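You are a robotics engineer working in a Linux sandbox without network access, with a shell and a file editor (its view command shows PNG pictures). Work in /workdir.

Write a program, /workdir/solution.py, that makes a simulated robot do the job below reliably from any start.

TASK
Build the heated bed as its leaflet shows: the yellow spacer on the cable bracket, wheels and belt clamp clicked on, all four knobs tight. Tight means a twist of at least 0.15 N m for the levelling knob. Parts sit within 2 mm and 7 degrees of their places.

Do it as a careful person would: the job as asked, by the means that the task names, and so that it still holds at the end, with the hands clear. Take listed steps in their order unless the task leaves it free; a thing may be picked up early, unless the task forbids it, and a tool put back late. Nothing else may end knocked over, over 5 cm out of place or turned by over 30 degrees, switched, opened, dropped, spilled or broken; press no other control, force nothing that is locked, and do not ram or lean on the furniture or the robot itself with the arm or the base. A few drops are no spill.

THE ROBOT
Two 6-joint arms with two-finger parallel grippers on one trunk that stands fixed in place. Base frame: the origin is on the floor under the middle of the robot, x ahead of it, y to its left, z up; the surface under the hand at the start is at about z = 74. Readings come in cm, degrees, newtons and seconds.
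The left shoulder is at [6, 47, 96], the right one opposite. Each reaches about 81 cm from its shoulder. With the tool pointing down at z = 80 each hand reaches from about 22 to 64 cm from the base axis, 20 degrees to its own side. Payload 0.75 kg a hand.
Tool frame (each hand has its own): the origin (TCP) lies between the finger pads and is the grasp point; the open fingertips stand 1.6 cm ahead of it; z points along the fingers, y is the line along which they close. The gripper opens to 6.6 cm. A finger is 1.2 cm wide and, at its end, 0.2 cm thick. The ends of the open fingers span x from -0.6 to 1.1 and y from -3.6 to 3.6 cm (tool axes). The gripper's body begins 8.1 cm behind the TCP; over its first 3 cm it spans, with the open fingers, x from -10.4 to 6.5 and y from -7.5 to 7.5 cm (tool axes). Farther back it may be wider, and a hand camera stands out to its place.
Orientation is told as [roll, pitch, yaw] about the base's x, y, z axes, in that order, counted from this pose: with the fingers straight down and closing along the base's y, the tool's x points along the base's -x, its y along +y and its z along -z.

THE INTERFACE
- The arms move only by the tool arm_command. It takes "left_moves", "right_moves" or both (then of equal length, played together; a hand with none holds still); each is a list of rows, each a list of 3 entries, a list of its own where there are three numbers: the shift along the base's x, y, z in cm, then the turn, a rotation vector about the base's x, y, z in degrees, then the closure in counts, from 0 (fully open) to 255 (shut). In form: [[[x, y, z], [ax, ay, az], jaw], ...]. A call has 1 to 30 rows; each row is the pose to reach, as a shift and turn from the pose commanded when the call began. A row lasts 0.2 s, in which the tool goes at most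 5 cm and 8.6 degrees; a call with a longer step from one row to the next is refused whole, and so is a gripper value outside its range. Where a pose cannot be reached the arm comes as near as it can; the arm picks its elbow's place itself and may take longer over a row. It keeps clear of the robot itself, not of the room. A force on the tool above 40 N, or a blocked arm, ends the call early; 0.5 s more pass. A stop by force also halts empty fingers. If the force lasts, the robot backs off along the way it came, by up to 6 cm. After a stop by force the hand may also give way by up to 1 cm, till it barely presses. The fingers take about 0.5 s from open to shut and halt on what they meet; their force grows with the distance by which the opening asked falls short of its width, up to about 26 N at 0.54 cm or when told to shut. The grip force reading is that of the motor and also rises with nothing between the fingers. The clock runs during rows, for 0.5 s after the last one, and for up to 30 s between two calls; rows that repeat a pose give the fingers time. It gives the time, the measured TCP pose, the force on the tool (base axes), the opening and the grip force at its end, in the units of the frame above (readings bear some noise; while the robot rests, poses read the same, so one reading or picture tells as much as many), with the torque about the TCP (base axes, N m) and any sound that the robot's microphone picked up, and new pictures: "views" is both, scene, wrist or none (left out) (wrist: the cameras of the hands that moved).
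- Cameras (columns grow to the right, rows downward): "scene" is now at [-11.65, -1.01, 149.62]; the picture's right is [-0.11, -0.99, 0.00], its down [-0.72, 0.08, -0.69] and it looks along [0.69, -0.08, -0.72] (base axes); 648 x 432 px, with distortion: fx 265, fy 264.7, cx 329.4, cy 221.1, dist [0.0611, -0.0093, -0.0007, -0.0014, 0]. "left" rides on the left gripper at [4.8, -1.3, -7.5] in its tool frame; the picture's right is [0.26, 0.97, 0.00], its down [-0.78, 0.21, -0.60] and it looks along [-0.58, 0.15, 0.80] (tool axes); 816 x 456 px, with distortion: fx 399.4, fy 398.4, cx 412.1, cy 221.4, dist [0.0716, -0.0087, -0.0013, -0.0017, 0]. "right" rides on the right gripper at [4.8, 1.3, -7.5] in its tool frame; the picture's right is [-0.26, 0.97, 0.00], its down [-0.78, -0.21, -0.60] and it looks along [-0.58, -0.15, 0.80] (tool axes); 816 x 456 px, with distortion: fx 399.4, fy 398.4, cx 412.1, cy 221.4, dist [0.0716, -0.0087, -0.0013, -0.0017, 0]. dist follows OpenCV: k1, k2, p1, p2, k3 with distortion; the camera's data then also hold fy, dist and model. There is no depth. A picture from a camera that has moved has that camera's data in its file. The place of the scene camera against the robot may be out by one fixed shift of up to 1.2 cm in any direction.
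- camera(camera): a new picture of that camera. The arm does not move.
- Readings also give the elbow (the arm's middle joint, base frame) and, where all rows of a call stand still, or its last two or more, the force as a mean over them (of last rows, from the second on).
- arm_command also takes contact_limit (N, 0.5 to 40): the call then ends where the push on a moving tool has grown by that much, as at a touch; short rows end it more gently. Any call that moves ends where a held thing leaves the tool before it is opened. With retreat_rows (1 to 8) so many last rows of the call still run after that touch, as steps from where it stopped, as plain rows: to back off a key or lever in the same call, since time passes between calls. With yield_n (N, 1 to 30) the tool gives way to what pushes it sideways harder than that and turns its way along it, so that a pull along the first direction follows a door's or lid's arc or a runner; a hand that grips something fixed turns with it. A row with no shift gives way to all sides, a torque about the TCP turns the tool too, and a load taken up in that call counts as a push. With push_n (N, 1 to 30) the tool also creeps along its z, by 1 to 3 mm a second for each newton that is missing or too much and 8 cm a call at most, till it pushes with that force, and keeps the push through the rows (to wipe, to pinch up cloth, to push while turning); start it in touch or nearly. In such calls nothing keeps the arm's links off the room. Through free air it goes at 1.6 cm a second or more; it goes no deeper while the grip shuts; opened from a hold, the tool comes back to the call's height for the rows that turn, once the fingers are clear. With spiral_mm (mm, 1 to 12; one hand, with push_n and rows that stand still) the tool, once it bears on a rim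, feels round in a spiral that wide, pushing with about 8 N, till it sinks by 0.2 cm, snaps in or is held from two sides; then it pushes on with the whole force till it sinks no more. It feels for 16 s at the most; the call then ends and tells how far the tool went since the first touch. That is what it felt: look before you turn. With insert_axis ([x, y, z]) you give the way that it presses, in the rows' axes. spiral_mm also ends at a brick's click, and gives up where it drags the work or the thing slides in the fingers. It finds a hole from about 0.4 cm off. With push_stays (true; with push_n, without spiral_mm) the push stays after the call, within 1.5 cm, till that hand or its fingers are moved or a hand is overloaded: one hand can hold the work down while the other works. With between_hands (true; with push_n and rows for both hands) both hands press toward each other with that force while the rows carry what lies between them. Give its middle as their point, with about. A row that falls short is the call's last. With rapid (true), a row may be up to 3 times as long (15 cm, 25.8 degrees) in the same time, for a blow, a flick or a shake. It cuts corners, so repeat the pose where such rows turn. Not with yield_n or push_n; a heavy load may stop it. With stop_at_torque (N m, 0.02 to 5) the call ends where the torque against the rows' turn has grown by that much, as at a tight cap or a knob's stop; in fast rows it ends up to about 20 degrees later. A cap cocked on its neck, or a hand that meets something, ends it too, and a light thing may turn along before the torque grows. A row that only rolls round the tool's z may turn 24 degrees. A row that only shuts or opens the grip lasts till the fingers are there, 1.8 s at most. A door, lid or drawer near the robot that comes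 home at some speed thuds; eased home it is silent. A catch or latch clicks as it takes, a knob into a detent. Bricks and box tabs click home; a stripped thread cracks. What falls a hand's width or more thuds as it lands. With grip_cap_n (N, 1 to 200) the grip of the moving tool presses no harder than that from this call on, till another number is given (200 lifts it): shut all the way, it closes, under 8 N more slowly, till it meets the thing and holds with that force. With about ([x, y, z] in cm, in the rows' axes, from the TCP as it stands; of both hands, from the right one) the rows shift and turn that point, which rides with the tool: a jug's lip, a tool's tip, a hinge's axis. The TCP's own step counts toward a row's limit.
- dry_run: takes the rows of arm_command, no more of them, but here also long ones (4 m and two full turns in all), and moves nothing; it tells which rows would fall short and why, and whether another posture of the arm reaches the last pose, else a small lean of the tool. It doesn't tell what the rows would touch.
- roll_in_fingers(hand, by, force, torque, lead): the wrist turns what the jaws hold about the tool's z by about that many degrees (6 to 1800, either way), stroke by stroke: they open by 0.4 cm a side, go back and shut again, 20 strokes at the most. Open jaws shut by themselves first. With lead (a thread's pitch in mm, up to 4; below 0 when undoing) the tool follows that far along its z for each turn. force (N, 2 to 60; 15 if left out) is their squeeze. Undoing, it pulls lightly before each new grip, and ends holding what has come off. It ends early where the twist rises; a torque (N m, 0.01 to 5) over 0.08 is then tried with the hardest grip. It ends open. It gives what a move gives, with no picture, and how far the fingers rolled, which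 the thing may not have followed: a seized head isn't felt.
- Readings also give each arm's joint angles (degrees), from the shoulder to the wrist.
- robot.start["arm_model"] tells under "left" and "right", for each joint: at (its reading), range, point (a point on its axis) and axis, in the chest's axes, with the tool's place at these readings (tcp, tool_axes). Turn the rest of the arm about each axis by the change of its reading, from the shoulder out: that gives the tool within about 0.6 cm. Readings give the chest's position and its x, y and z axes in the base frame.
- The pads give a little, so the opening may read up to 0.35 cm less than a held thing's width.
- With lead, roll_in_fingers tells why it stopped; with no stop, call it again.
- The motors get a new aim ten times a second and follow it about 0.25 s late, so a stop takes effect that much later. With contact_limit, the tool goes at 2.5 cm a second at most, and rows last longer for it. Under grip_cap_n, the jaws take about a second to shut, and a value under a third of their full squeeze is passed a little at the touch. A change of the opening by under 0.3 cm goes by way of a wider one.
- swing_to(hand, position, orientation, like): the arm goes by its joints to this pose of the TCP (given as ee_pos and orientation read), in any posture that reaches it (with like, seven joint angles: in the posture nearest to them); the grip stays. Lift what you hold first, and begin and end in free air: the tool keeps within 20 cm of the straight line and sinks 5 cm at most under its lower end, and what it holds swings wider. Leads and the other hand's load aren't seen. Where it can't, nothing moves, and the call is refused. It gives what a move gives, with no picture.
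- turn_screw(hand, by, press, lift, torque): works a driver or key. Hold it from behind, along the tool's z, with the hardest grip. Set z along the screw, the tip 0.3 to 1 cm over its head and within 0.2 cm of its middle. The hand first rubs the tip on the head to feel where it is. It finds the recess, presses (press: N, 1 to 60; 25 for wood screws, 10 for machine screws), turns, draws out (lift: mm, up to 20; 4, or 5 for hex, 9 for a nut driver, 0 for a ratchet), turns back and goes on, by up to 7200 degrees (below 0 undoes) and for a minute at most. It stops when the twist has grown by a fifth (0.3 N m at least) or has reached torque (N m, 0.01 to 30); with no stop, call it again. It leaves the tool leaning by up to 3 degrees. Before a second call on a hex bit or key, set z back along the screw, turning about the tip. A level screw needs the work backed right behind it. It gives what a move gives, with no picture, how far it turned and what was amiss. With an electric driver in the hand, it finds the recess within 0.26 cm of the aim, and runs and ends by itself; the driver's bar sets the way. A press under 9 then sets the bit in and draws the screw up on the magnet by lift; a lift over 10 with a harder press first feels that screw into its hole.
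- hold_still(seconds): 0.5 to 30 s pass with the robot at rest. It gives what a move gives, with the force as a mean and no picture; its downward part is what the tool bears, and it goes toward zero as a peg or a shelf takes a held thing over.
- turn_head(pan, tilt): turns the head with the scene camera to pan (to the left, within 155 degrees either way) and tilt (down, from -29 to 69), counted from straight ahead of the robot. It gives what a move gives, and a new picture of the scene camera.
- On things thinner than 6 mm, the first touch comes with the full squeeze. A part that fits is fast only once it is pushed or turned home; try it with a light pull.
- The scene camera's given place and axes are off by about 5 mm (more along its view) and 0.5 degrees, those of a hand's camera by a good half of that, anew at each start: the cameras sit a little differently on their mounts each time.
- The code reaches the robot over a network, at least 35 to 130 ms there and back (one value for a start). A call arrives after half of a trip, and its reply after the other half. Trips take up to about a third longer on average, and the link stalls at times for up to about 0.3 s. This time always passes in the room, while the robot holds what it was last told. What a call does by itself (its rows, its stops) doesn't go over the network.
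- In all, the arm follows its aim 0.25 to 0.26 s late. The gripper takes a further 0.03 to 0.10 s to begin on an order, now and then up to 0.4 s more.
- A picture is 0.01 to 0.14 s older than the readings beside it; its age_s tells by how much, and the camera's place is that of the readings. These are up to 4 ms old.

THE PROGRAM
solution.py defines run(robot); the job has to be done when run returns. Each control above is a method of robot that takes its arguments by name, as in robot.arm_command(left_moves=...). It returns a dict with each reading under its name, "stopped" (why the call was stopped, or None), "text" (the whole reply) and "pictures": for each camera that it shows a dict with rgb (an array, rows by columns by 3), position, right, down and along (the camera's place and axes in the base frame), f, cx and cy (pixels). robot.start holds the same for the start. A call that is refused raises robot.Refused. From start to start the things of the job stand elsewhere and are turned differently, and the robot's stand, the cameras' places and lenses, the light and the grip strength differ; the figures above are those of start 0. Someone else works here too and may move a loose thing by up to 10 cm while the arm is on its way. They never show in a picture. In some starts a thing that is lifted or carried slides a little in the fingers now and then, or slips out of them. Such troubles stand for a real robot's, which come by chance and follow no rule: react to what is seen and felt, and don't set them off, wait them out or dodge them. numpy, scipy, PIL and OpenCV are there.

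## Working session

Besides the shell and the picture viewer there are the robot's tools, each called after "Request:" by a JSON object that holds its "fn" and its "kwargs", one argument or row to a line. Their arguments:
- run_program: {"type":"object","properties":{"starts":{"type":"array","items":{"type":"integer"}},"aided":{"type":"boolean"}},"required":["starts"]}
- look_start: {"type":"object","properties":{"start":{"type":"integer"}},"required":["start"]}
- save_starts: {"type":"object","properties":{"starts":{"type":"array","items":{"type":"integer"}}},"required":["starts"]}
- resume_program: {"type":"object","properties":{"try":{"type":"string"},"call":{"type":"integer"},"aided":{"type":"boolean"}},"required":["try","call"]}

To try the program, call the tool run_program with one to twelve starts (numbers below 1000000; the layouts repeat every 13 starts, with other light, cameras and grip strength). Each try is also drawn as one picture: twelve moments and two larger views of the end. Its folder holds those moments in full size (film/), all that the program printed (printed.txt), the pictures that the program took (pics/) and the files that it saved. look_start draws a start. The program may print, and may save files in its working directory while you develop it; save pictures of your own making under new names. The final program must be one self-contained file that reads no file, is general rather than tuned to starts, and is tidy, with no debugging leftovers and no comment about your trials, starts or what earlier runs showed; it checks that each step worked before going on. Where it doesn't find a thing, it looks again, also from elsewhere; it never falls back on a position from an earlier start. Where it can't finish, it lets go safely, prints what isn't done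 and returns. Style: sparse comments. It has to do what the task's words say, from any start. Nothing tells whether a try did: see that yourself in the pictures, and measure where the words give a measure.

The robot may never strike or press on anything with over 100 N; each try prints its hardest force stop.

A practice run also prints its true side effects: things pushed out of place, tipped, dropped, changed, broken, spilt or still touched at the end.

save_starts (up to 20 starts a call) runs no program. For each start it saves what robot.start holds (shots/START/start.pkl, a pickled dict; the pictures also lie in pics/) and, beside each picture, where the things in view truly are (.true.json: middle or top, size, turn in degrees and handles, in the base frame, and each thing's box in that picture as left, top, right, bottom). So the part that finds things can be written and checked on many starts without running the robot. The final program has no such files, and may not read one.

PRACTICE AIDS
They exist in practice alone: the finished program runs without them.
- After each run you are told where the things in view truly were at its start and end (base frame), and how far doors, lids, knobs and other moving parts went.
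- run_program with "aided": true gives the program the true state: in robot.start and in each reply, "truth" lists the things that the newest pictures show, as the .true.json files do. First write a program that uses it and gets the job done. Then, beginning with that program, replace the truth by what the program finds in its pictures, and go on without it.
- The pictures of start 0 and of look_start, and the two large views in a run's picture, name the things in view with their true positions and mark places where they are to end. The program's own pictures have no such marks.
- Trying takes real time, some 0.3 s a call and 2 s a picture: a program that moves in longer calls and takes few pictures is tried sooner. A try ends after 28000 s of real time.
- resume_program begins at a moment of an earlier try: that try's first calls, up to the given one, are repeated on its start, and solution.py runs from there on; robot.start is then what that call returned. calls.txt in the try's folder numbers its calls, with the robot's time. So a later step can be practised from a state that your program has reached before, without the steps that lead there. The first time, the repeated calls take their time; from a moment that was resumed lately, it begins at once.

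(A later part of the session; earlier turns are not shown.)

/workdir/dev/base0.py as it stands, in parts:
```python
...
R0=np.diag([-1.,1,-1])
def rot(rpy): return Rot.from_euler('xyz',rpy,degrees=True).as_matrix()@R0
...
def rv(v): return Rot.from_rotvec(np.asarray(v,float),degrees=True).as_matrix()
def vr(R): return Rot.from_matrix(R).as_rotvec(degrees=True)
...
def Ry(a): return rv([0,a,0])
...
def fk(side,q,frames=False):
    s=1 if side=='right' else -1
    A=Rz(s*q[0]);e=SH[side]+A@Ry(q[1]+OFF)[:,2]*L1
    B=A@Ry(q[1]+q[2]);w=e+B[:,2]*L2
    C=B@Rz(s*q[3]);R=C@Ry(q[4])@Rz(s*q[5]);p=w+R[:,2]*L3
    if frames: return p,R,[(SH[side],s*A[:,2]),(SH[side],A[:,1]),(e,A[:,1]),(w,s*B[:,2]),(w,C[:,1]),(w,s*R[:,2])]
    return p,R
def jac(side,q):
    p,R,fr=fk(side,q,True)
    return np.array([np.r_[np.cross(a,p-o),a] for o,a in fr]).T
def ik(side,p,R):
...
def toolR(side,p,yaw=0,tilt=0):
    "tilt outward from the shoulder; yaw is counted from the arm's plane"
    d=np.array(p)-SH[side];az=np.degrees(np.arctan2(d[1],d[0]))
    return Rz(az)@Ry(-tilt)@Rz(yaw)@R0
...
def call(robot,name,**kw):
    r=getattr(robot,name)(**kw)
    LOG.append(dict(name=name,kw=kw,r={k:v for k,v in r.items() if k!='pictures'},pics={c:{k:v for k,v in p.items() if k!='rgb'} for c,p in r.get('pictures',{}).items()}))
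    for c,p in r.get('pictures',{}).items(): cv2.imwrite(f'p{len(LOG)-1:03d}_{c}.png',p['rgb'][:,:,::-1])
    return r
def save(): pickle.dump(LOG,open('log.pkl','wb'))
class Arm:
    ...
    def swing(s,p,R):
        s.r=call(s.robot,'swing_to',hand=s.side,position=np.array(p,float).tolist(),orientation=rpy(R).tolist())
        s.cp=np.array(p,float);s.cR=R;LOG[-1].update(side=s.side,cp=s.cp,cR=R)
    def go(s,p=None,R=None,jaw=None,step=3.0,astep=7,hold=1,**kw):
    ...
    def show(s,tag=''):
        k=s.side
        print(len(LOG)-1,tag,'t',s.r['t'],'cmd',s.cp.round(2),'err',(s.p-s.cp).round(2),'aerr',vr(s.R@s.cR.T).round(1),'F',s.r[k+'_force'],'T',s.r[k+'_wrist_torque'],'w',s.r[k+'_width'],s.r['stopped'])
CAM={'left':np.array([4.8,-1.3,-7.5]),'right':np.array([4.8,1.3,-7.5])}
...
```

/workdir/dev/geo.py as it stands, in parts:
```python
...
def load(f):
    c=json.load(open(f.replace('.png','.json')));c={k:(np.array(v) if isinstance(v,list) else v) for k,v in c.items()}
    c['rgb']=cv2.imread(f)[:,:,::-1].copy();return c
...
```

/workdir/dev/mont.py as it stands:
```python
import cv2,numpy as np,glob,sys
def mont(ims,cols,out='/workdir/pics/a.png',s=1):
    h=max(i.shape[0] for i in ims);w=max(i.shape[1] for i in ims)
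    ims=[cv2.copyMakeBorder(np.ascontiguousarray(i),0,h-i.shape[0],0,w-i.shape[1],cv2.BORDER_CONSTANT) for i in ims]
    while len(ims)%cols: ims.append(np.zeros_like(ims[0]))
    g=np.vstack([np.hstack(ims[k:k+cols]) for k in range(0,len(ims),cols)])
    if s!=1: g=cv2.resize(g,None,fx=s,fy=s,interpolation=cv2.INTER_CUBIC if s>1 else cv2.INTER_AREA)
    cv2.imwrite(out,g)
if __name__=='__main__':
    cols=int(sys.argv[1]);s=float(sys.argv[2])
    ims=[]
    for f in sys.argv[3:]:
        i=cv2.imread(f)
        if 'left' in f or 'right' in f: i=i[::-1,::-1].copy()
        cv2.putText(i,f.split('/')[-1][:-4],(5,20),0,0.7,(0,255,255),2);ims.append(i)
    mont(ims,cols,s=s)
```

Request:
{"fn": "run_program", "kwargs": {
  "starts": [0,1,5,9],
  "aided": true
}}

```text
start 0: the program ran to its end; ended at 198 s after 68 calls; force stops 0; side effects: none; picture: runs/005_start0/film.png
truly, at the start (base frame, cm): heated bed plate middle [36.0, 4.5, 75.8], turned -91.0 degrees; cable bracket middle [53.1, 14.9, 74.7], turned -87.0 degrees; short bed spacer middle [57.4, 9.3, 74.7], turned -109.0 degrees; tall bed spacer middle [60.5, -21.3, 74.9], turned -31.0 degrees; tall bed spacer middle [52.4, 4.3, 74.9], turned 23.0 degrees; tall bed spacer middle [47.5, -18.6, 74.9], turned -135.0 degrees; bed carriage middle [44.9, 32.7, 76.2], turned -95.0 degrees; rail wheel middle [43.4, -12.3, 74.5], turned -124.0 degrees; rail wheel middle [34.3, -12.8, 74.5], turned 86.0 degrees; rail wheel middle [49.9, -24.7, 74.5], turned -108.0 degrees; rail wheel middle [43.2, -26.3, 74.5], turned -156.0 degrees; belt clamp middle [54.5, -28.5, 74.7], turned -38.0 degrees; levelling knob middle [26.0, -23.7, 74.7], turned -173.0 degrees; levelling knob middle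 [24.5, -33.2, 74.7], turned 155.0 degrees; levelling knob middle [60.3, -7.2, 74.7], turned 77.0 degrees; levelling knob middle [37.8, -37.1, 74.7], turned -100.0 degrees
truly, at the end (base frame, cm): heated bed plate middle [36.0, 4.5, 75.8], turned -91.0 degrees; cable bracket middle [53.1, 14.9, 74.7], turned -87.0 degrees; short bed spacer middle [57.4, 9.3, 74.7], turned -109.0 degrees; tall bed spacer middle [60.5, -21.3, 74.9], turned -31.0 degrees; tall bed spacer middle [52.4, 4.3, 74.9], turned 23.0 degrees; tall bed spacer middle [47.5, -18.6, 74.9], turned -135.0 degrees; bed carriage middle [44.9, 32.7, 76.2], turned -95.0 degrees; rail wheel middle [43.4, -12.3, 74.5], turned -124.0 degrees; rail wheel middle [34.3, -12.8, 74.5], turned 86.0 degrees; rail wheel middle [49.9, -24.7, 74.5], turned -108.0 degrees; rail wheel middle [43.2, -26.3, 74.5], turned -156.0 degrees; belt clamp middle [54.5, -28.5, 74.7], turned -38.0 degrees; levelling knob middle [26.0, -23.7, 74.7], turned -173.0 degrees; levelling knob middle [24.5, -33.2, 74.7], turned 155.0 degrees; levelling knob middle [60.3, -7.2, 74.7], turned 77.0 degrees; levelling knob middle [37.8, -37.1, 74.7], turned -100.0 degrees
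0.1] F [3.5, 8.7, -2.6] T [-0.07, -0.06, -0.06] w 6.6 None
48  t 143.6 cmd [25.17 -6.68 96.16] err [-0.15 -0.13 -1.41] aerr [-1.6  0.8  0.8] F [3.4, 5.7, 0.4] T [0.07, -0.11, 0.08] w 6.6 None
49  t 146.6 cmd [ 31.77 -18.79  86.55] err [-0.34 -0.13 -0.78] aerr [-0.9  0.8 -0.1] F [3.0, 4.0, -1.7] T [-0.09, 0.11, -0.04] w 6.6 None
50  t 150.4 cmd [31.75  0.88 86.75] err [ 0.06 -0.72 -1.02] aerr [-1.4  0.6 -0.2] F [-2.5, -7.5, 0.4] T [0.08, -0.1, 0.09] w 6.6 None
51  t 153.0 cmd [28.74  0.04 90.78] err [ 0.06 -0.49 -1.  ] aerr [-1.4  0.5 -0.8] F [-5.6, -10.3, -0.3] T [0.05, -0.07, -0.09] w 6.6 None
52  t 156.6 cmd [31.39  7.64 87.08] err [ 0.05 -0.47 -1.45] aerr [-1.5  0.6  0.1] F [2.2, 4.5, 1.1] T [-0.08, 0.08, 0.05] w 6.6 None
53  t 158.6 cmd [26.89 -1.18 96.15] err [ 0.23 -0.39 -1.53] aerr [-1.8  0.8 -0.3] F [3.3, 6.5, -1.1] T [-0.13, -0.01, 0.04] w 6.6 None
54  t 162.8 cmd [37.54 -4.55 88.43] err [-0.41 -0.28 -0.9 ] aerr [-0.9  0.9 -0.2] F [-7.0, -8.9, -0.3] T [0.11, -0.06, -0.06] w 6.6 None
55  t 165.0 cmd [24.57 -8.41 96.99] err [ 0.2  -0.28 -1.34] aerr [-1.8  0.6 -0.8] F [4.8, 6.6, 0.1] T [-0.03, -0.05, -0.09] w 6.6 None
56  t 167.8 cmd [ 38.53 -11.3   89.31] err [-0.38 -0.14 -1.1 ] aerr [-1.2  0.9 -0. ] F [2.4, 4.1, 0.7] T [-0.12, 0.05, -0.07] w 6.6 None
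57  t 171.1 cmd [27.49 -1.03 86.6 ] err [ 0.12 -0.57 -0.83] aerr [-1.3  0.7  0.1] F [-4.5, -9.2, -0.2] T [0.09, -0.06, 0.14] w 6.6 None
58  t 173.1 cmd [31.05 -6.76 87.54] err [-0.46 -0.22 -1.41] aerr [-2.   0.9  0.7] F [3.7, 6.2, -2.4] T [-0.11, 0.06, 0.06] w 6.6 None
59  t 174.9 cmd [28.99  3.41 89.23] err [-0.06 -0.53 -1.08] aerr [-1.4  0.4  0. ] F [-2.7, -7.7, -0.4] T [0.02, -0.11, 0.1] w 6.6 None
60  t 177.1 cmd [ 28.5  -11.82  88.25] err [-0.32 -0.21 -0.97] aerr [-1.5  1.  -0. ] F [2.7, 5.6, -1.5] T [-0.05, 0.1, -0.04] w 6.6 None
61  t 180.3 cmd [35.91 -1.2  93.89] err [ 0.1  -0.51 -0.99] aerr [-1.1  0.8 -0.5] F [-6.5, -10.5, -1.7] T [0.08, 0.0, -0.07] w 6.6 None
62  t 185.3 cmd [34.25  3.16 85.39] err [ 0.07 -0.46 -0.8 ] aerr [-1.2  0.4 -0. ] F [-0.6, -2.8, 1.7] T [-0.02, 0.03, 0.07] w 6.6 None
63  t 188.5 cmd [30.52  4.17 91.04] err [ 0.17 -0.51 -1.05] aerr [-1.2  0.5 -0.6] F [-6.7, -12.6, -1.1] T [0.04, -0.07, -0.04] w 6.6 None
64  t 191.1 cmd [29.66  8.82 85.2 ] err [ 0.01 -0.42 -1.14] aerr [-1.1  0.5  0.1] F [-1.3, -4.1, 1.6] T [0.01, 0.05, 0.1] w 6.6 None
65  t 194.3 cmd [38.82  1.14 85.37] err [-0.68 -0.48 -2.24] aerr [-2.1  1.5 -0.2] F [-2.3, -2.5, -2.3] T [0.05, -0.03, -0.09] w 6.6 None

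start 1: the program ran to its end; ended at 205 s after 68 calls; force stops 0; side effects: none; picture: runs/005_start1/film.png
truly, at the start (base frame, cm): heated bed plate middle [39.9, -0.9, 75.8], turned -92.0 degrees; cable bracket middle [59.4, 18.6, 74.7], turned -22.0 degrees; short bed spacer middle [62.6, -17.3, 74.7], turned -178.0 degrees; tall bed spacer middle [60.8, -12.6, 74.9], turned 35.0 degrees; tall bed spacer middle [49.2, -20.9, 74.9], turned -75.0 degrees; tall bed spacer middle [49.9, -28.2, 74.9], turned 167.0 degrees; bed carriage middle [41.4, 27.9, 76.4], turned 77.0 degrees; rail wheel middle [23.7, -4.6, 74.5], turned -8.0 degrees; rail wheel middle [41.2, -29.0, 74.5], turned 65.0 degrees; rail wheel middle [63.5, -23.9, 74.5], turned -21.0 degrees; rail wheel middle [45.6, -34.4, 74.5], turned 99.0 degrees; belt clamp middle [37.6, -22.2, 74.7], turned -159.0 degrees; levelling knob middle [23.8, -19.3, 74.7], turned -105.0 degrees; levelling knob middle [25.8, -28.9, 74.7], turned -66.0 degrees; levelling knob middle [34.4, -34.0, 74.7], turned -98.0 degrees; levelling knob middle [57.0, -25.6, 74.7], turned -58.0 degrees
truly, at the end (base frame, cm): heated bed plate middle [39.9, -0.9, 75.8], turned -92.0 degrees; cable bracket middle [59.4, 18.6, 74.7], turned -22.0 degrees; short bed spacer middle [62.6, -17.3, 74.7], turned -178.0 degrees; tall bed spacer middle [60.8, -12.6, 74.9], turned 35.0 degrees; tall bed spacer middle [49.2, -20.9, 74.9], turned -75.0 degrees; tall bed spacer middle [49.9, -28.2, 74.9], turned 167.0 degrees; bed carriage middle [41.4, 27.9, 76.4], turned 77.0 degrees; rail wheel middle [23.7, -4.6, 74.5], turned -8.0 degrees; rail wheel middle [41.2, -29.0, 74.5], turned 65.0 degrees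; rail wheel middle [63.5, -23.9, 74.5], turned -21.0 degrees; rail wheel middle [45.6, -34.4, 74.5], turned 99.0 degrees; belt clamp middle [37.6, -22.2, 74.7], turned -159.0 degrees; levelling knob middle [23.8, -19.3, 74.7], turned -105.0 degrees; levelling knob middle [25.8, -28.9, 74.7], turned -66.0 degrees; levelling knob middle [34.4, -34.0, 74.7], turned -98.0 degrees; levelling knob middle [57.0, -25.6, 74.7], turned -58.0 degrees
1.5, 0.5, -0.4] T [-0.05, 0.02, 0.1] w 6.6 None
48  t 146.7 cmd [30.92 -6.75 88.5 ] err [-0.54 -0.41 -0.84] aerr [-1.1  0.8 -0. ] F [-3.6, -5.4, 1.1] T [0.04, 0.06, -0.11] w 6.6 None
49  t 150.2 cmd [ 45.72 -16.43  88.92] err [-0.46 -0.27 -0.9 ] aerr [-1.   1.1 -0. ] F [-5.8, -4.6, 0.0] T [0.01, -0.05, -0.05] w 6.6 None
50  t 153.2 cmd [48.54 -5.12 93.71] err [-0.19 -0.46 -1.17] aerr [-1.2  1.3 -0.5] F [-9.5, -7.3, -1.9] T [-0.01, -0.06, -0.12] w 6.6 None
51  t 157.3 cmd [ 37.53 -15.35  93.73] err [ 0.02 -0.23 -1.42] aerr [-1.3  1.2  0.4] F [7.0, 5.7, -0.4] T [0.02, -0.01, 0.08] w 6.6 None
52  t 161.4 cmd [ 45.37 -10.56  89.16] err [-0.46 -0.33 -1.02] aerr [-0.8  1.2  0. ] F [-4.5, -2.4, 0.8] T [-0.02, 0.06, 0.0] w 6.6 None
53  t 165.6 cmd [32.57 -5.62 85.18] err [-0.24 -0.64 -0.9 ] aerr [-1.2  0.7  0.2] F [-3.8, -7.2, 0.2] T [0.03, -0.07, 0.12] w 6.6 None
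54  t 167.9 cmd [ 28.34 -10.48  96.38] err [ 0.13 -0.15 -1.36] aerr [-1.4  0.9  0.5] F [4.6, 5.8, 0.0] T [-0.01, -0.08, 0.11] w 6.6 None
55  t 171.8 cmd [32.81  4.31 96.39] err [ 0.01 -0.59 -1.17] aerr [-1.5  0.8  0.3] F [-5.1, -10.4, -2.1] T [-0.08, 0.09, 0.1] w 6.6 None
56  t 174.5 cmd [27.36 -5.31 88.9 ] err [-0.03 -0.41 -1.39] aerr [-1.9  0.6 -0.3] F [2.5, 6.7, -2.6] T [-0.11, -0.01, -0.01] w 6.6 None
57  t 177.5 cmd [27.26 -8.29 87.52] err [-0.59 -0.55 -0.78] aerr [-1.   0.8 -0.1] F [-4.7, -4.7, 0.4] T [0.03, -0.05, -0.06] w 6.6 None
58  t 180.2 cmd [35.5  -3.41 86.71] err [-0.6  -0.51 -1.06] aerr [-1.1  0.8  0.5] F [-4.0, -7.0, 1.3] T [0.07, -0.04, 0.03] w 6.6 None
59  t 182.4 cmd [35.46  2.98 87.15] err [-0.26 -0.63 -1.13] aerr [-1.3  1.   0. ] F [-3.4, -6.8, 1.8] T [-0.05, 0.06, 0.04] w 6.6 None
60  t 185.7 cmd [25.41 -6.59 91.64] err [ 0.03 -0.25 -1.25] aerr [-1.6  0.8 -0.7] F [2.7, 6.4, -2.5] T [0.12, 0.0, -0.12] w 6.6 None
61  t 189.8 cmd [ 46.44 -15.36  87.44] err [-0.53 -0.39 -0.85] aerr [-1.   1.2 -0.3] F [-6.7, -4.2, 0.0] T [-0.01, -0.04, -0.08] w 6.6 None
62  t 194.3 cmd [40.41 -7.34 88.17] err [-0.17 -0.56 -0.94] aerr [-1.2  0.8  0.2] F [-7.5, -9.7, -1.2] T [0.05, -0.07, 0.1] w 6.6 None
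63  t 196.1 cmd [31.35 -3.65 92.38] err [-0.01 -0.15 -1.73] aerr [-2.1  1.2  0.4] F [5.5, 8.1, -0.9] T [-0.07, 0.01, 0.14] w 6.6 None
64  t 198.4 cmd [ 27.46 -12.95  97.01] err [-0.14 -0.04 -1.16] aerr [-1.3  0.9 -0.5] F [4.0, 6.4, 0.6] T [0.06, -0.01, -0.11] w 6.6 None
65  t 201.3 cmd [ 40.8  -16.48  89.15] err [-0.24 -0.04 -0.52] aerr [-0.8  0.6 -0.2] F [1.5, 1.9, 0.9] T [-0.04, 0.07, -0.07] w 6.6 None

start 5: the program ran to its end; ended at 204 s after 68 calls; force stops 0; side effects: none; picture: runs/005_start5/film.png
truly, at the start (base frame, cm): heated bed plate middle [38.3, 0.8, 75.8], turned -171.0 degrees; cable bracket middle [62.0, 22.4, 74.7], turned 107.0 degrees; short bed spacer middle [61.7, -14.5, 74.7], turned -88.0 degrees; tall bed spacer middle [62.2, -11.0, 74.9], turned -180.0 degrees; tall bed spacer middle [33.6, -16.7, 74.9], turned 140.0 degrees; tall bed spacer middle [52.4, -31.6, 74.9], turned -112.0 degrees; bed carriage middle [43.8, 29.8, 76.7], turned 115.0 degrees; rail wheel middle [61.9, 6.3, 74.5], turned 65.0 degrees; rail wheel middle [42.3, -33.7, 74.5], turned 127.0 degrees; rail wheel middle [45.4, -17.2, 74.5], turned 143.0 degrees; rail wheel middle [46.6, -23.9, 74.5], turned 13.0 degrees; belt clamp middle [37.0, -38.7, 74.7], turned 48.0 degrees; levelling knob middle [56.9, -4.9, 74.7], turned -121.0 degrees; levelling knob middle [29.6, -33.0, 74.7], turned -118.0 degrees; levelling knob middle [55.9, -20.0, 74.7], turned -70.0 degrees; levelling knob middle [35.0, -21.8, 74.7], turned 179.0 degrees
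truly, at the end (base frame, cm): heated bed plate middle [38.3, 0.8, 75.8], turned -171.0 degrees; cable bracket middle [62.0, 22.4, 74.7], turned 107.0 degrees; short bed spacer middle [61.7, -14.5, 74.7], turned -88.0 degrees; tall bed spacer middle [62.2, -11.0, 74.9], turned -180.0 degrees; tall bed spacer middle [33.6, -16.7, 74.9], turned 140.0 degrees; tall bed spacer middle [52.4, -31.6, 74.9], turned -112.0 degrees; bed carriage middle [43.8, 29.8, 76.7], turned 115.0 degrees; rail wheel middle [61.9, 6.3, 74.5], turned 65.0 degrees; rail wheel middle [42.3, -33.7, 74.5], turned 127.0 degrees; rail wheel middle [45.4, -17.2, 74.5], turned 143.0 degrees; rail wheel middle [46.6, -23.9, 74.5], turned 13.0 degrees; belt clamp middle [37.0, -38.7, 74.7], turned 48.0 degrees; levelling knob middle [56.9, -4.9, 74.7], turned -121.0 degrees; levelling knob middle [29.6, -33.0, 74.7], turned -118.0 degrees; levelling knob middle [55.9, -20.0, 74.7], turned -70.0 degrees; levelling knob middle [35.0, -21.8, 74.7], turned 179.0 degrees
 0. ] F [4.0, 7.4, -1.2] T [0.09, -0.03, 0.04] w 6.6 None
48  t 142.4 cmd [26.58 -9.26 86.21] err [-0.44 -0.19 -1.15] aerr [-1.6  1.1 -0.2] F [3.3, 6.4, -2.7] T [-0.03, 0.11, -0.16] w 6.6 None
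49  t 143.9 cmd [28.78 -6.37 90.11] err [-0.53 -0.47 -0.84] aerr [-1.   0.5  0.1] F [-4.6, -7.0, 0.5] T [0.05, -0.08, -0.04] w 6.6 None
50  t 148.5 cmd [25.31 -1.9  91.05] err [ 0.03 -0.55 -1.32] aerr [-1.7  0.4 -0.1] F [-0.2, -0.5, -1.6] T [0.06, 0.02, 0.08] w 6.6 None
51  t 152.6 cmd [29.5  -5.4  88.47] err [-0.5  -0.4  -0.84] aerr [-1.2  0.8  0.1] F [-2.9, -3.9, 0.6] T [-0.07, 0.01, -0.05] w 6.6 None
52  t 156.1 cmd [ 44.54 -14.7   88.93] err [-0.67 -0.31 -0.91] aerr [-0.8  1.   0.2] F [-7.3, -4.5, -0.3] T [-0.01, -0.08, -0.08] w 6.6 None
53  t 159.1 cmd [47.18 -3.08 93.74] err [-0.   -0.63 -1.24] aerr [-1.1  1.  -0.5] F [-9.2, -8.6, -2.9] T [-0.04, -0.06, -0.1] w 6.6 None
54  t 163.2 cmd [ 36.38 -13.89  93.77] err [ 0.09 -0.24 -1.36] aerr [-1.4  1.3  0.3] F [5.8, 5.5, -1.1] T [0.03, -0.1, 0.13] w 6.6 None
55  t 167.3 cmd [44.11 -8.64 89.15] err [-0.73 -0.14 -0.98] aerr [-1.   0.9 -0. ] F [-7.4, -5.1, 0.0] T [-0.02, -0.08, -0.08] w 6.6 None
56  t 171.6 cmd [31.21 -4.09 85.15] err [-0.08 -0.68 -0.88] aerr [-1.1  0.8  0.3] F [-3.6, -7.8, -0.5] T [0.04, -0.12, 0.12] w 6.6 None
57  t 173.8 cmd [26.99 -9.38 96.3 ] err [ 0.1  -0.09 -1.24] aerr [-1.4  0.8  0.4] F [4.7, 6.5, -0.6] T [0.05, -0.11, 0.07] w 6.6 None
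58  t 177.7 cmd [30.77  5.85 96.34] err [ 0.01 -0.46 -1.1 ] aerr [-1.5  0.7  0. ] F [-5.0, -11.8, -1.5] T [0.04, 0.0, 0.13] w 6.6 None
59  t 180.3 cmd [25.83 -4.24 88.93] err [ 0.05 -0.42 -1.43] aerr [-1.8  0.8 -0.6] F [3.1, 6.6, -2.7] T [-0.1, 0.05, -0.1] w 6.6 None
60  t 183.4 cmd [25.95 -6.92 87.5 ] err [-0.57 -0.45 -0.76] aerr [-1.1  0.7 -0. ] F [-3.8, -5.9, 0.9] T [0.08, 0.04, -0.07] w 6.6 None
61  t 186.1 cmd [33.94 -2.12 86.73] err [-0.6  -0.36 -1.01] aerr [-1.4  0.7  0.8] F [-4.4, -6.5, 0.0] T [0.08, 0.01, 0.04] w 6.6 None
62  t 188.4 cmd [33.79  4.4  87.12] err [-0.11 -0.71 -1.09] aerr [-1.6  0.7  0.3] F [-3.6, -7.1, 1.6] T [-0.12, 0.03, 0.04] w 6.6 None
63  t 191.6 cmd [24.11 -5.43 91.62] err [ 0.14 -0.32 -1.24] aerr [-1.6  0.9 -0.8] F [3.3, 6.9, -1.6] T [0.1, 0.04, -0.11] w 6.6 None
64  t 195.7 cmd [ 45.23 -13.55  87.46] err [-0.46 -0.29 -0.92] aerr [-0.8  1.2 -0.1] F [-3.6, -2.3, 1.1] T [0.0, 0.17, -0.11] w 6.6 None
65  t 200.2 cmd [38.86 -5.93 88.2 ] err [-0.04 -0.57 -0.94] aerr [-1.1  0.7  0.1] F [-7.9, -10.5, -0.1] T [0.09, -0.06, 0.06] w 6.6 None

start 9: the program ran to its end; ended at 199 s after 68 calls; force stops 0; side effects: none; picture: runs/005_start9/film.png
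truly, at the start (base frame, cm): heated bed plate middle [39.0, -4.0, 75.8], turned -90.0 degrees; cable bracket middle [57.9, 15.4, 74.7], turned 124.0 degrees; short bed spacer middle [22.3, -37.9, 74.7], turned 143.0 degrees; tall bed spacer middle [60.4, -20.1, 74.9], turned 19.0 degrees; tall bed spacer middle [36.4, -29.5, 74.9], turned 8.0 degrees; tall bed spacer middle [55.3, -27.2, 74.9], turned 63.0 degrees; bed carriage middle [39.4, 24.1, 76.4], turned 83.0 degrees; rail wheel middle [58.9, -32.1, 74.5], turned -84.0 degrees; rail wheel middle [35.5, -20.5, 74.5], turned -138.0 degrees; rail wheel middle [55.7, -2.8, 74.5], turned 38.0 degrees; rail wheel middle [54.9, -8.3, 74.5], turned 57.0 degrees; belt clamp middle [52.7, -21.1, 74.7], turned -73.0 degrees; levelling knob middle [22.7, -14.8, 74.7], turned -172.0 degrees; levelling knob middle [44.5, -31.2, 74.7], turned -172.0 degrees; levelling knob middle [27.9, -31.4, 74.7], turned -50.0 degrees; levelling knob middle [43.3, -21.5, 74.7], turned 165.0 degrees
truly, at the end (base frame, cm): heated bed plate middle [39.0, -4.0, 75.8], turned -90.0 degrees; cable bracket middle [57.9, 15.4, 74.7], turned 124.0 degrees; short bed spacer middle [22.3, -37.9, 74.7], turned 143.0 degrees; tall bed spacer middle [60.4, -20.1, 74.9], turned 19.0 degrees; tall bed spacer middle [36.4, -29.5, 74.9], turned 8.0 degrees; tall bed spacer middle [55.3, -27.2, 74.9], turned 63.0 degrees; bed carriage middle [39.4, 24.1, 76.4], turned 83.0 degrees; rail wheel middle [58.9, -32.1, 74.5], turned -84.0 degrees; rail wheel middle [35.5, -20.5, 74.5], turned -138.0 degrees; rail wheel middle [55.7, -2.8, 74.5], turned 38.0 degrees; rail wheel middle [54.9, -8.3, 74.5], turned 57.0 degrees; belt clamp middle [52.7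, -21.1, 74.7], turned -73.0 degrees; levelling knob middle [22.7, -14.8, 74.7], turned -172.0 degrees; levelling knob middle [44.5, -31.2, 74.7], turned -172.0 degrees; levelling knob middle [27.9, -31.4, 74.7], turned -50.0 degrees; levelling knob middle [43.3, -21.5, 74.7], turned 165.0 degrees
, -0.07, 0.08] w 6.59 None
48  t 150.4 cmd [37.27 -2.02 90.09] err [-0.51 -0.23 -1.05] aerr [-1.   0.9 -0.1] F [-7.1, -7.6, -0.6] T [0.08, -0.02, -0.07] w 6.59 None
49  t 152.1 cmd [ 39.48 -10.24  88.15] err [-0.14  0.04 -0.5 ] aerr [-0.5  0.2 -0. ] F [0.0, 0.3, 2.4] T [0.08, -0.01, -0.1] w 6.59 None
50  t 154.3 cmd [ 26.39 -15.89  97.01] err [ 0.2  -0.08 -1.09] aerr [-1.5  0.6 -0.6] F [5.0, 6.5, -0.3] T [0.07, -0.07, -0.11] w 6.59 None
51  t 156.3 cmd [ 31.58 -16.6   86.75] err [-0.27  0.04 -0.25] aerr [-0.4  0.4  0.6] F [0.3, 0.8, 3.0] T [-0.07, 0.08, 0.01] w 6.59 None
52  t 159.1 cmd [29.45 -5.59 85.85] err [ 0.05 -0.65 -0.82] aerr [-1.3  0.4  0.1] F [-4.1, -7.8, 0.4] T [0.05, -0.07, 0.11] w 6.59 None
53  t 162.3 cmd [28.61  2.72 97.46] err [ 0.05 -0.38 -2.26] aerr [-2.6  1.1  0.3] F [0.9, -1.1, -3.6] T [0.08, -0.04, 0.07] w 6.59 None
54  t 165.8 cmd [ 30.16 -10.39  87.41] err [-0.41 -0.14 -1.22] aerr [-1.3  1.1 -0.1] F [2.2, 6.0, -2.4] T [-0.02, 0.06, -0.14] w 6.59 None
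55  t 167.4 cmd [ 33.12 -13.76  87.54] err [-0.29 -0.15 -1.19] aerr [-1.2  1.1  0.1] F [2.9, 5.8, -2.1] T [-0.05, 0.02, -0.04] w 6.59 None
56  t 169.2 cmd [31.3  -3.56 89.31] err [-0.14 -0.62 -0.93] aerr [-1.3  0.6 -0.1] F [-3.2, -6.1, -0.2] T [0.01, -0.04, 0.09] w 6.59 None
57  t 171.2 cmd [ 30.01 -18.1   88.43] err [-0.34 -0.02 -0.84] aerr [-1.   0.9  0.1] F [2.7, 5.4, -1.3] T [-0.07, 0.07, -0.04] w 6.59 None
58  t 174.4 cmd [37.6  -9.78 93.99] err [-0.07 -0.5  -0.85] aerr [-1.   0.9 -0.7] F [-5.5, -6.9, -1.1] T [0.07, 0.01, -0.07] w 6.59 None
59  t 179.5 cmd [37.54 -4.47 85.4 ] err [-0.11 -0.58 -0.87] aerr [-1.1  1.  -0.1] F [-4.1, -4.6, 1.1] T [0.04, -0.06, 0.04] w 6.59 None
60  t 182.7 cmd [33.14 -3.52 91.2 ] err [-0.03 -0.47 -0.92] aerr [-1.2  0.9 -0.5] F [-5.4, -7.7, -0.8] T [0.07, -0.1, -0.07] w 6.59 None
61  t 185.5 cmd [26.73  1.   89.77] err [-0.01 -0.56 -0.95] aerr [-1.3  0.5 -0. ] F [-4.1, -8.2, 1.0] T [-0.06, 0.11, 0.06] w 6.59 None
62  t 187.1 cmd [32.8   1.1  85.22] err [-0.4  -0.11 -0.58] aerr [-0.7  0.7 -0.2] F [-0.5, -0.1, 2.0] T [-0.04, 0.11, -0.09] w 6.59 None
63  t 190.9 cmd [ 34.97 -10.09  91.67] err [-0.42 -0.12 -1.54] aerr [-1.6  1.2 -0. ] F [-0.4, 0.2, -2.7] T [0.08, -0.06, -0.09] w 6.59 None
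64  t 193.0 cmd [41.09 -6.8  85.4 ] err [-0.32 -0.01 -0.53] aerr [-0.6  0.7  0.5] F [-0.9, 0.6, 2.2] T [-0.03, 0.06, 0.07] w 6.59 None
65  t 195.6 cmd [ 26.14 -23.29  86.65] err [-0.19 -0.09 -0.62] aerr [-0.7  0.8  0.2] F [3.1, 4.3, -0.8] T [-0.04, 0.11, 0.04] w 6.59 None
```

```bash
ls /workdir/runs
```

```text
002_start0
003_start0
004_start0
005_start0
005_start1
005_start5
005_start9
```

```bash
cd /workdir/dev; cat > an1.py <<'EOF'
from base0 import *
import glob
def grav(side,q):
    # moment arms (cm) of elbow, wrist, tcp about each joint
    p,R,fr=fk(side,q,True);pts=[fr[2][0],fr[3][0],p];G=np.zeros((6,3))
    for j,(o,a) in enumerate(fr):
        for k,x in enumerate(pts):
            if j<(2,3,6)[k]: G[j,k]=a@np.cross(x-o,[0,0,-1])
    return G
def rows(run):
    L=pickle.load(open(run+'/log.pkl','rb'));out=[];prev={}
    for e in L:
        if 'side' not in e: continue
        s=e['side'];r=e['r'];p=np.array(r[s+'_ee_pos']);R=rot(r[s+'_orientation'])
        q=ik(s,p,R);qc=ik(s,e['cp'],e['cR'])
        if s in prev and e['name']=='arm_command':
            pp,pR=prev[s];w=vr(e['cR']@pR.T);k=0.93
            dq=qc-ik(s,pp+(e['cp']-pp)*k,rv(w*k)@pR)
            J=jac(s,q);J[:3]/=100
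            out.append((s,q,qc,dq,J.T@np.r_[r[s+'_force'],r[s+'_wrist_torque']],grav(s,q)))
        prev[s]=(e['cp'],e['cR'])
    return out
if __name__=='__main__':
  for run in sorted(glob.glob('../runs/005*')):
    D=rows(run)
    for side in ('left','right'):
        d=[x for x in D if x[0]==side]
        e=np.array([x[1]-x[2] for x in d]);dq=np.array([x[3] for x in d]);tau=np.array([x[4] for x in d]);G=np.array([x[5] for x in d])
        print(run,side)
        for j in range(6):
            g=G[:,j,1:] if j in(1,2) else G[:,j,2:] if j in (3,4) else np.zeros((len(d),0))
            m=np.abs(dq[:,j])>0.25
            A=np.c_[np.sign(dq[:,j]),g];c=np.linalg.lstsq(A[m],e[m,j],rcond=None)[0]
            B=np.c_[tau[:,j],g];c2=np.linalg.lstsq(B,e[:,j],rcond=None)[0]
            if run[-1] in '01': print('  j',j,m.sum(),c.round(3),'res',np.std((A@c-e[:,j])[m]).round(3),'| tau',c2.round(3),np.std(B@c2-e[:,j]).round(3),'|tau|',np.median(np.abs(tau[m,j])).round(2))
EOF
python3 an1.py
```

```text
../runs/005_start0 left
  j 0 19 [-0.196] res 0.087 | tau [0.473] 0.177 |tau| 0.26
  j 1 25 [-0.642  0.007  0.013] res 0.171 | tau [-0.164  0.018  0.004] 0.643 |tau| 0.54
  j 2 26 [-0.564  0.036 -0.01 ] res 0.203 | tau [ 0.237  0.033 -0.011] 0.213 |tau| 2.29
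  j 3 24 [-0.009 -0.014] res 0.25 | tau [0.329 0.009] 0.242 |tau| 0.1
  j 4 29 [-0.121  0.006] res 0.204 | tau [-0.067  0.026] 0.211 |tau| 1.35
  j 5 31 [-0.205] res 0.331 | tau [3.424] 0.294 |tau| 0.07
../runs/005_start0 right
  j 0 23 [-0.301] res 0.088 | tau [0.429] 0.241 |tau| 0.24
  j 1 27 [-0.593 -0.019  0.04 ] res 0.266 | tau [-0.188 -0.035  0.054] 0.571 |tau| 0.48
  j 2 28 [-0.361  0.027 -0.005] res 0.236 | tau [ 0.157  0.025 -0.005] 0.243 |tau| 2.27
  j 3 20 [-0.145  0.064] res 0.189 | tau [-0.166  0.071] 0.206 |tau| 0.11
  j 4 25 [-0.195  0.009] res 0.21 | tau [-0.029  0.021] 0.261 |tau| 1.43
  j 5 28 [-0.405] res 0.238 | tau [4.714] 0.25 |tau| 0.07
../runs/005_start1 left
  j 0 20 [-0.286] res 0.077 | tau [0.564] 0.216 |tau| 0.33
  j 1 25 [-0.68   0.02   0.003] res 0.231 | tau [-0.122  0.08  -0.056] 0.645 |tau| 0.59
  j 2 26 [-0.438  0.021 -0.003] res 0.337 | tau [ 0.181  0.022 -0.004] 0.319 |tau| 2.27
  j 3 25 [-0.135  0.059] res 0.128 | tau [-0.015  0.094] 0.17 |tau| 0.12
  j 4 27 [-0.037  0.022] res 0.248 | tau [-0.027  0.03 ] 0.232 |tau| 1.56
  j 5 29 [-0.336] res 0.204 | tau [4.272] 0.259 |tau| 0.07
../runs/005_start1 right
  j 0 18 [-0.196] res 0.107 | tau [0.287] 0.187 |tau| 0.25
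  j 1 29 [-0.685  0.008  0.015] res 0.257 | tau [-0.498  0.009  0.015] 0.653 |tau| 0.51
  j 2 30 [-0.508  0.019  0.002] res 0.318 | tau [0.223 0.011 0.008] 0.31 |tau| 2.29
  j 3 25 [-0.185 -0.041] res 0.167 | tau [-0.075  0.002] 0.215 |tau| 0.09
  j 4 29 [-0.127  0.027] res 0.206 | tau [-0.056  0.027] 0.221 |tau| 1.48
  j 5 30 [-0.453] res 0.22 | tau [4.886] 0.246 |tau| 0.09
../runs/005_start5 left
../runs/005_start5 right
../runs/005_start9 left
../runs/005_start9 right
```

```bash
cd /workdir/runs/005_start0; python3 ../../dev/mont.py 4 0.55 p00[2-9]* p03[4-9]* p04[01]*
```

```text
(no output)
```

View /workdir/pics/a.png

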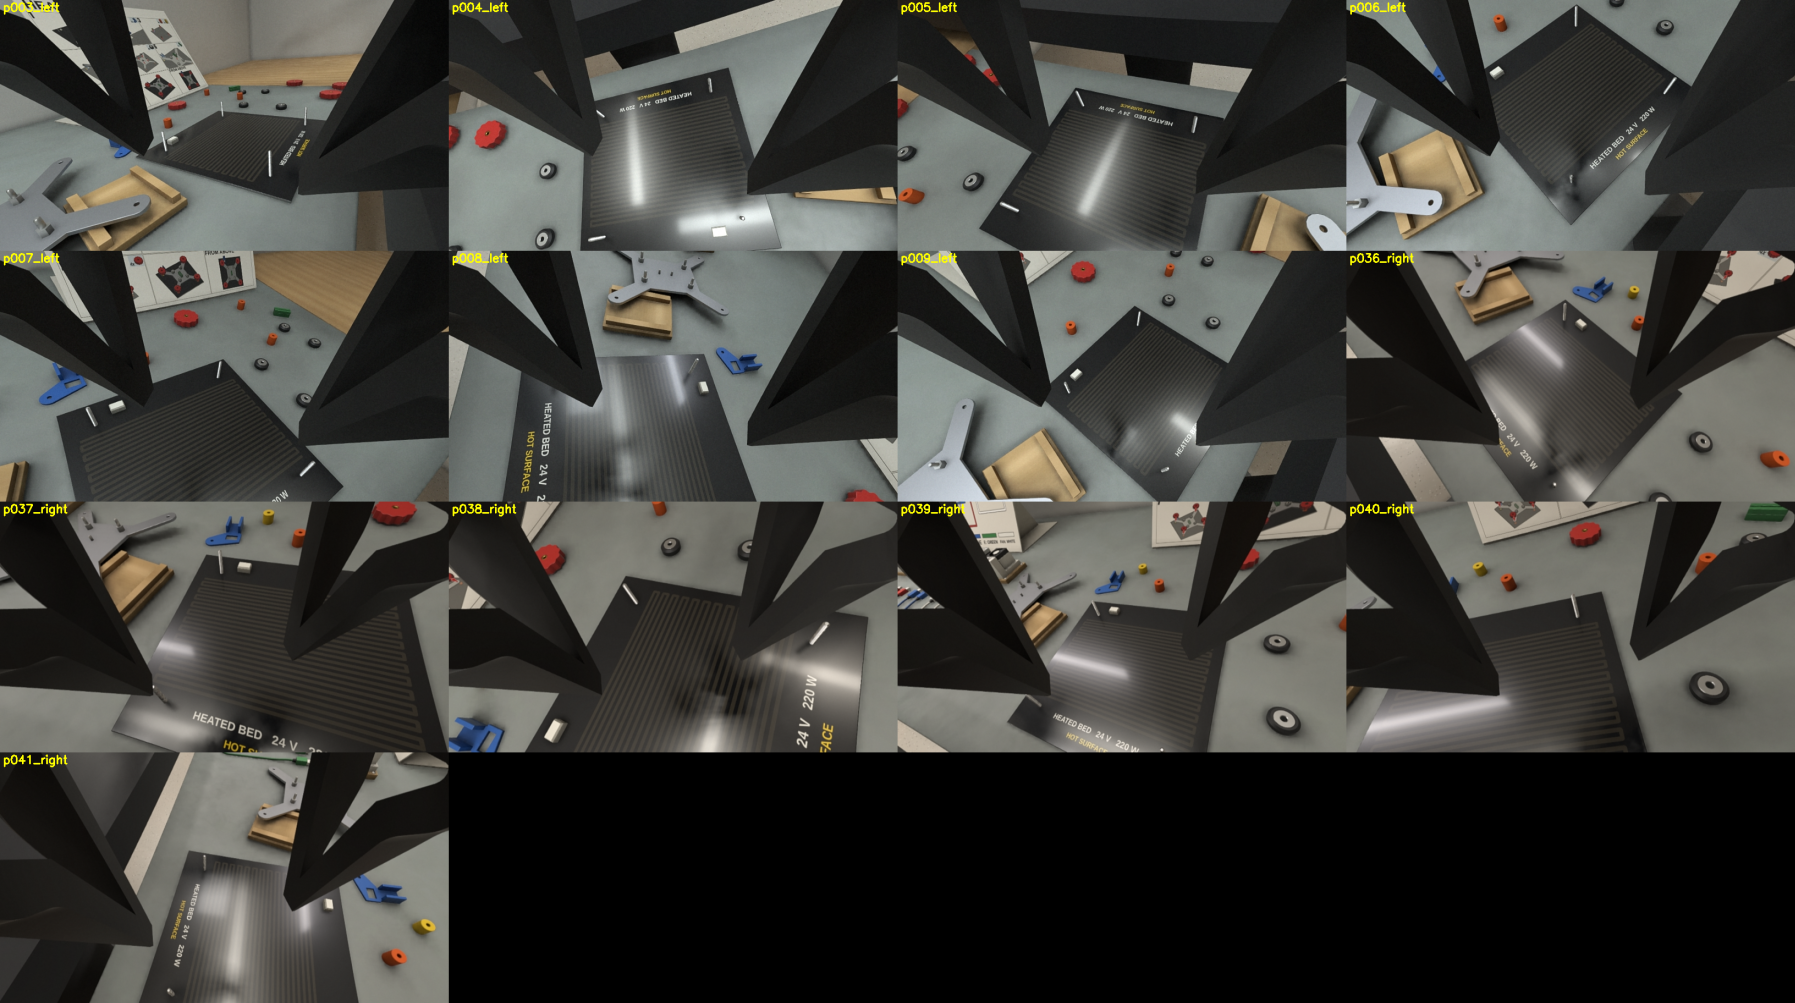

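```bash
cd /workdir; sed -i "s/^        print(len(LOG)-1,tag/        say(len(LOG)-1,tag/" dev/base0.py; cat >> dev/base0.py <<'EOF'
def say(*a): print(*a,file=open('out.txt','a'))
EOF
cat > dev/e3.py <<'EOF'
def run(robot):
    L=Arm(robot,'left');A=Arm(robot,'right')
    for H,y in ((L,30),(A,-30)):
        p=np.array([55,y,112]);H.swing(p,Ry(-55)@R0)
        for j in (0,60,120,180,215,255):
            H.go(jaw=j,hold=4,views='wrist');H.show(j)
        H.go(jaw=0)
        H.swing([30,y*1.4,100],toolR(H.side,[30,y*1.4,100]))
    H=A;p=np.array([46.5,-8.5,86]);R=toolR('right',p)
    H.swing(p+[0,0,3],R);H.go(p,R);q=ik('right',p,R)
    for j in range(6):
        st=(0.1,0.2,0.2,0.15,0.15,0.2)[j]
        for sg,n in ((1,10),(-1,14),(1,12)):
            o=[]
            for k in range(n):
                q[j]+=sg*st;H.go(*fk('right',q),hold=0)
                qr=ik('right',H.p,H.R);o.append(qr[j])
            say('joint',j,sg,'cmd end',q[j].round(2),(np.array(o)-q[j]).round(2))
    for rep in range(2):
        for dz in [1]*4+[-0.3]*14:
            H.go(H.cp+[0,0,dz],hold=0);H.show(str((ik('right',H.p,H.R)-ik('right',H.cp,H.cR)).round(2)))
    H.r=call(robot,'hold_still',seconds=5);H.show('still')
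    save()
EOF
cat dev/base0.py dev/e3.py > solution.py
```

```text
(no output)
```

Request:
{"fn": "run_program", "kwargs": {
  "starts": [1]
}}

```text
start 1: the program ran to its end; ended at 255 s after 273 calls; force stops 0; side effects: none; picture: runs/006_start1/film.png
truly, at the start (base frame, cm): heated bed plate middle [39.9, -0.9, 75.8], turned -92.0 degrees; cable bracket middle [59.4, 18.6, 74.7], turned -22.0 degrees; short bed spacer middle [62.6, -17.3, 74.7], turned -178.0 degrees; tall bed spacer middle [60.8, -12.6, 74.9], turned 35.0 degrees; tall bed spacer middle [49.2, -20.9, 74.9], turned -75.0 degrees; tall bed spacer middle [49.9, -28.2, 74.9], turned 167.0 degrees; bed carriage middle [41.4, 27.9, 76.4], turned 77.0 degrees; rail wheel middle [23.7, -4.6, 74.5], turned -8.0 degrees; rail wheel middle [41.2, -29.0, 74.5], turned 65.0 degrees; rail wheel middle [63.5, -23.9, 74.5], turned -21.0 degrees; rail wheel middle [45.6, -34.4, 74.5], turned 99.0 degrees; belt clamp middle [37.6, -22.2, 74.7], turned -159.0 degrees; levelling knob middle [23.8, -19.3, 74.7], turned -105.0 degrees; levelling knob middle [25.8, -28.9, 74.7], turned -66.0 degrees; levelling knob middle [34.4, -34.0, 74.7], turned -98.0 degrees; levelling knob middle [57.0, -25.6, 74.7], turned -58.0 degrees
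truly, at the end (base frame, cm): heated bed plate middle [39.9, -0.9, 75.8], turned -92.0 degrees; cable bracket middle [59.4, 18.6, 74.7], turned -22.0 degrees; tall bed spacer middle [60.8, -12.6, 74.9], turned 35.0 degrees; tall bed spacer middle [49.2, -20.9, 74.9], turned -75.0 degrees; tall bed spacer middle [49.9, -28.2, 74.9], turned 167.0 degrees; bed carriage middle [41.4, 27.9, 76.4], turned 77.0 degrees; rail wheel middle [23.7, -4.6, 74.5], turned -8.0 degrees; rail wheel middle [41.2, -29.0, 74.5], turned 65.0 degrees; rail wheel middle [63.5, -23.9, 74.5], turned -21.0 degrees; rail wheel middle [45.6, -34.4, 74.5], turned 99.0 degrees; belt clamp middle [37.6, -22.2, 74.7], turned -159.0 degrees; levelling knob middle [23.8, -19.3, 74.7], turned -105.0 degrees; levelling knob middle [25.8, -28.9, 74.7], turned -66.0 degrees; levelling knob middle [34.4, -34.0, 74.7], turned -98.0 degrees; levelling knob middle [57.0, -25.6, 74.7], turned -58.0 degrees; green lead middle [32.4, 49.0, 74.3]
```

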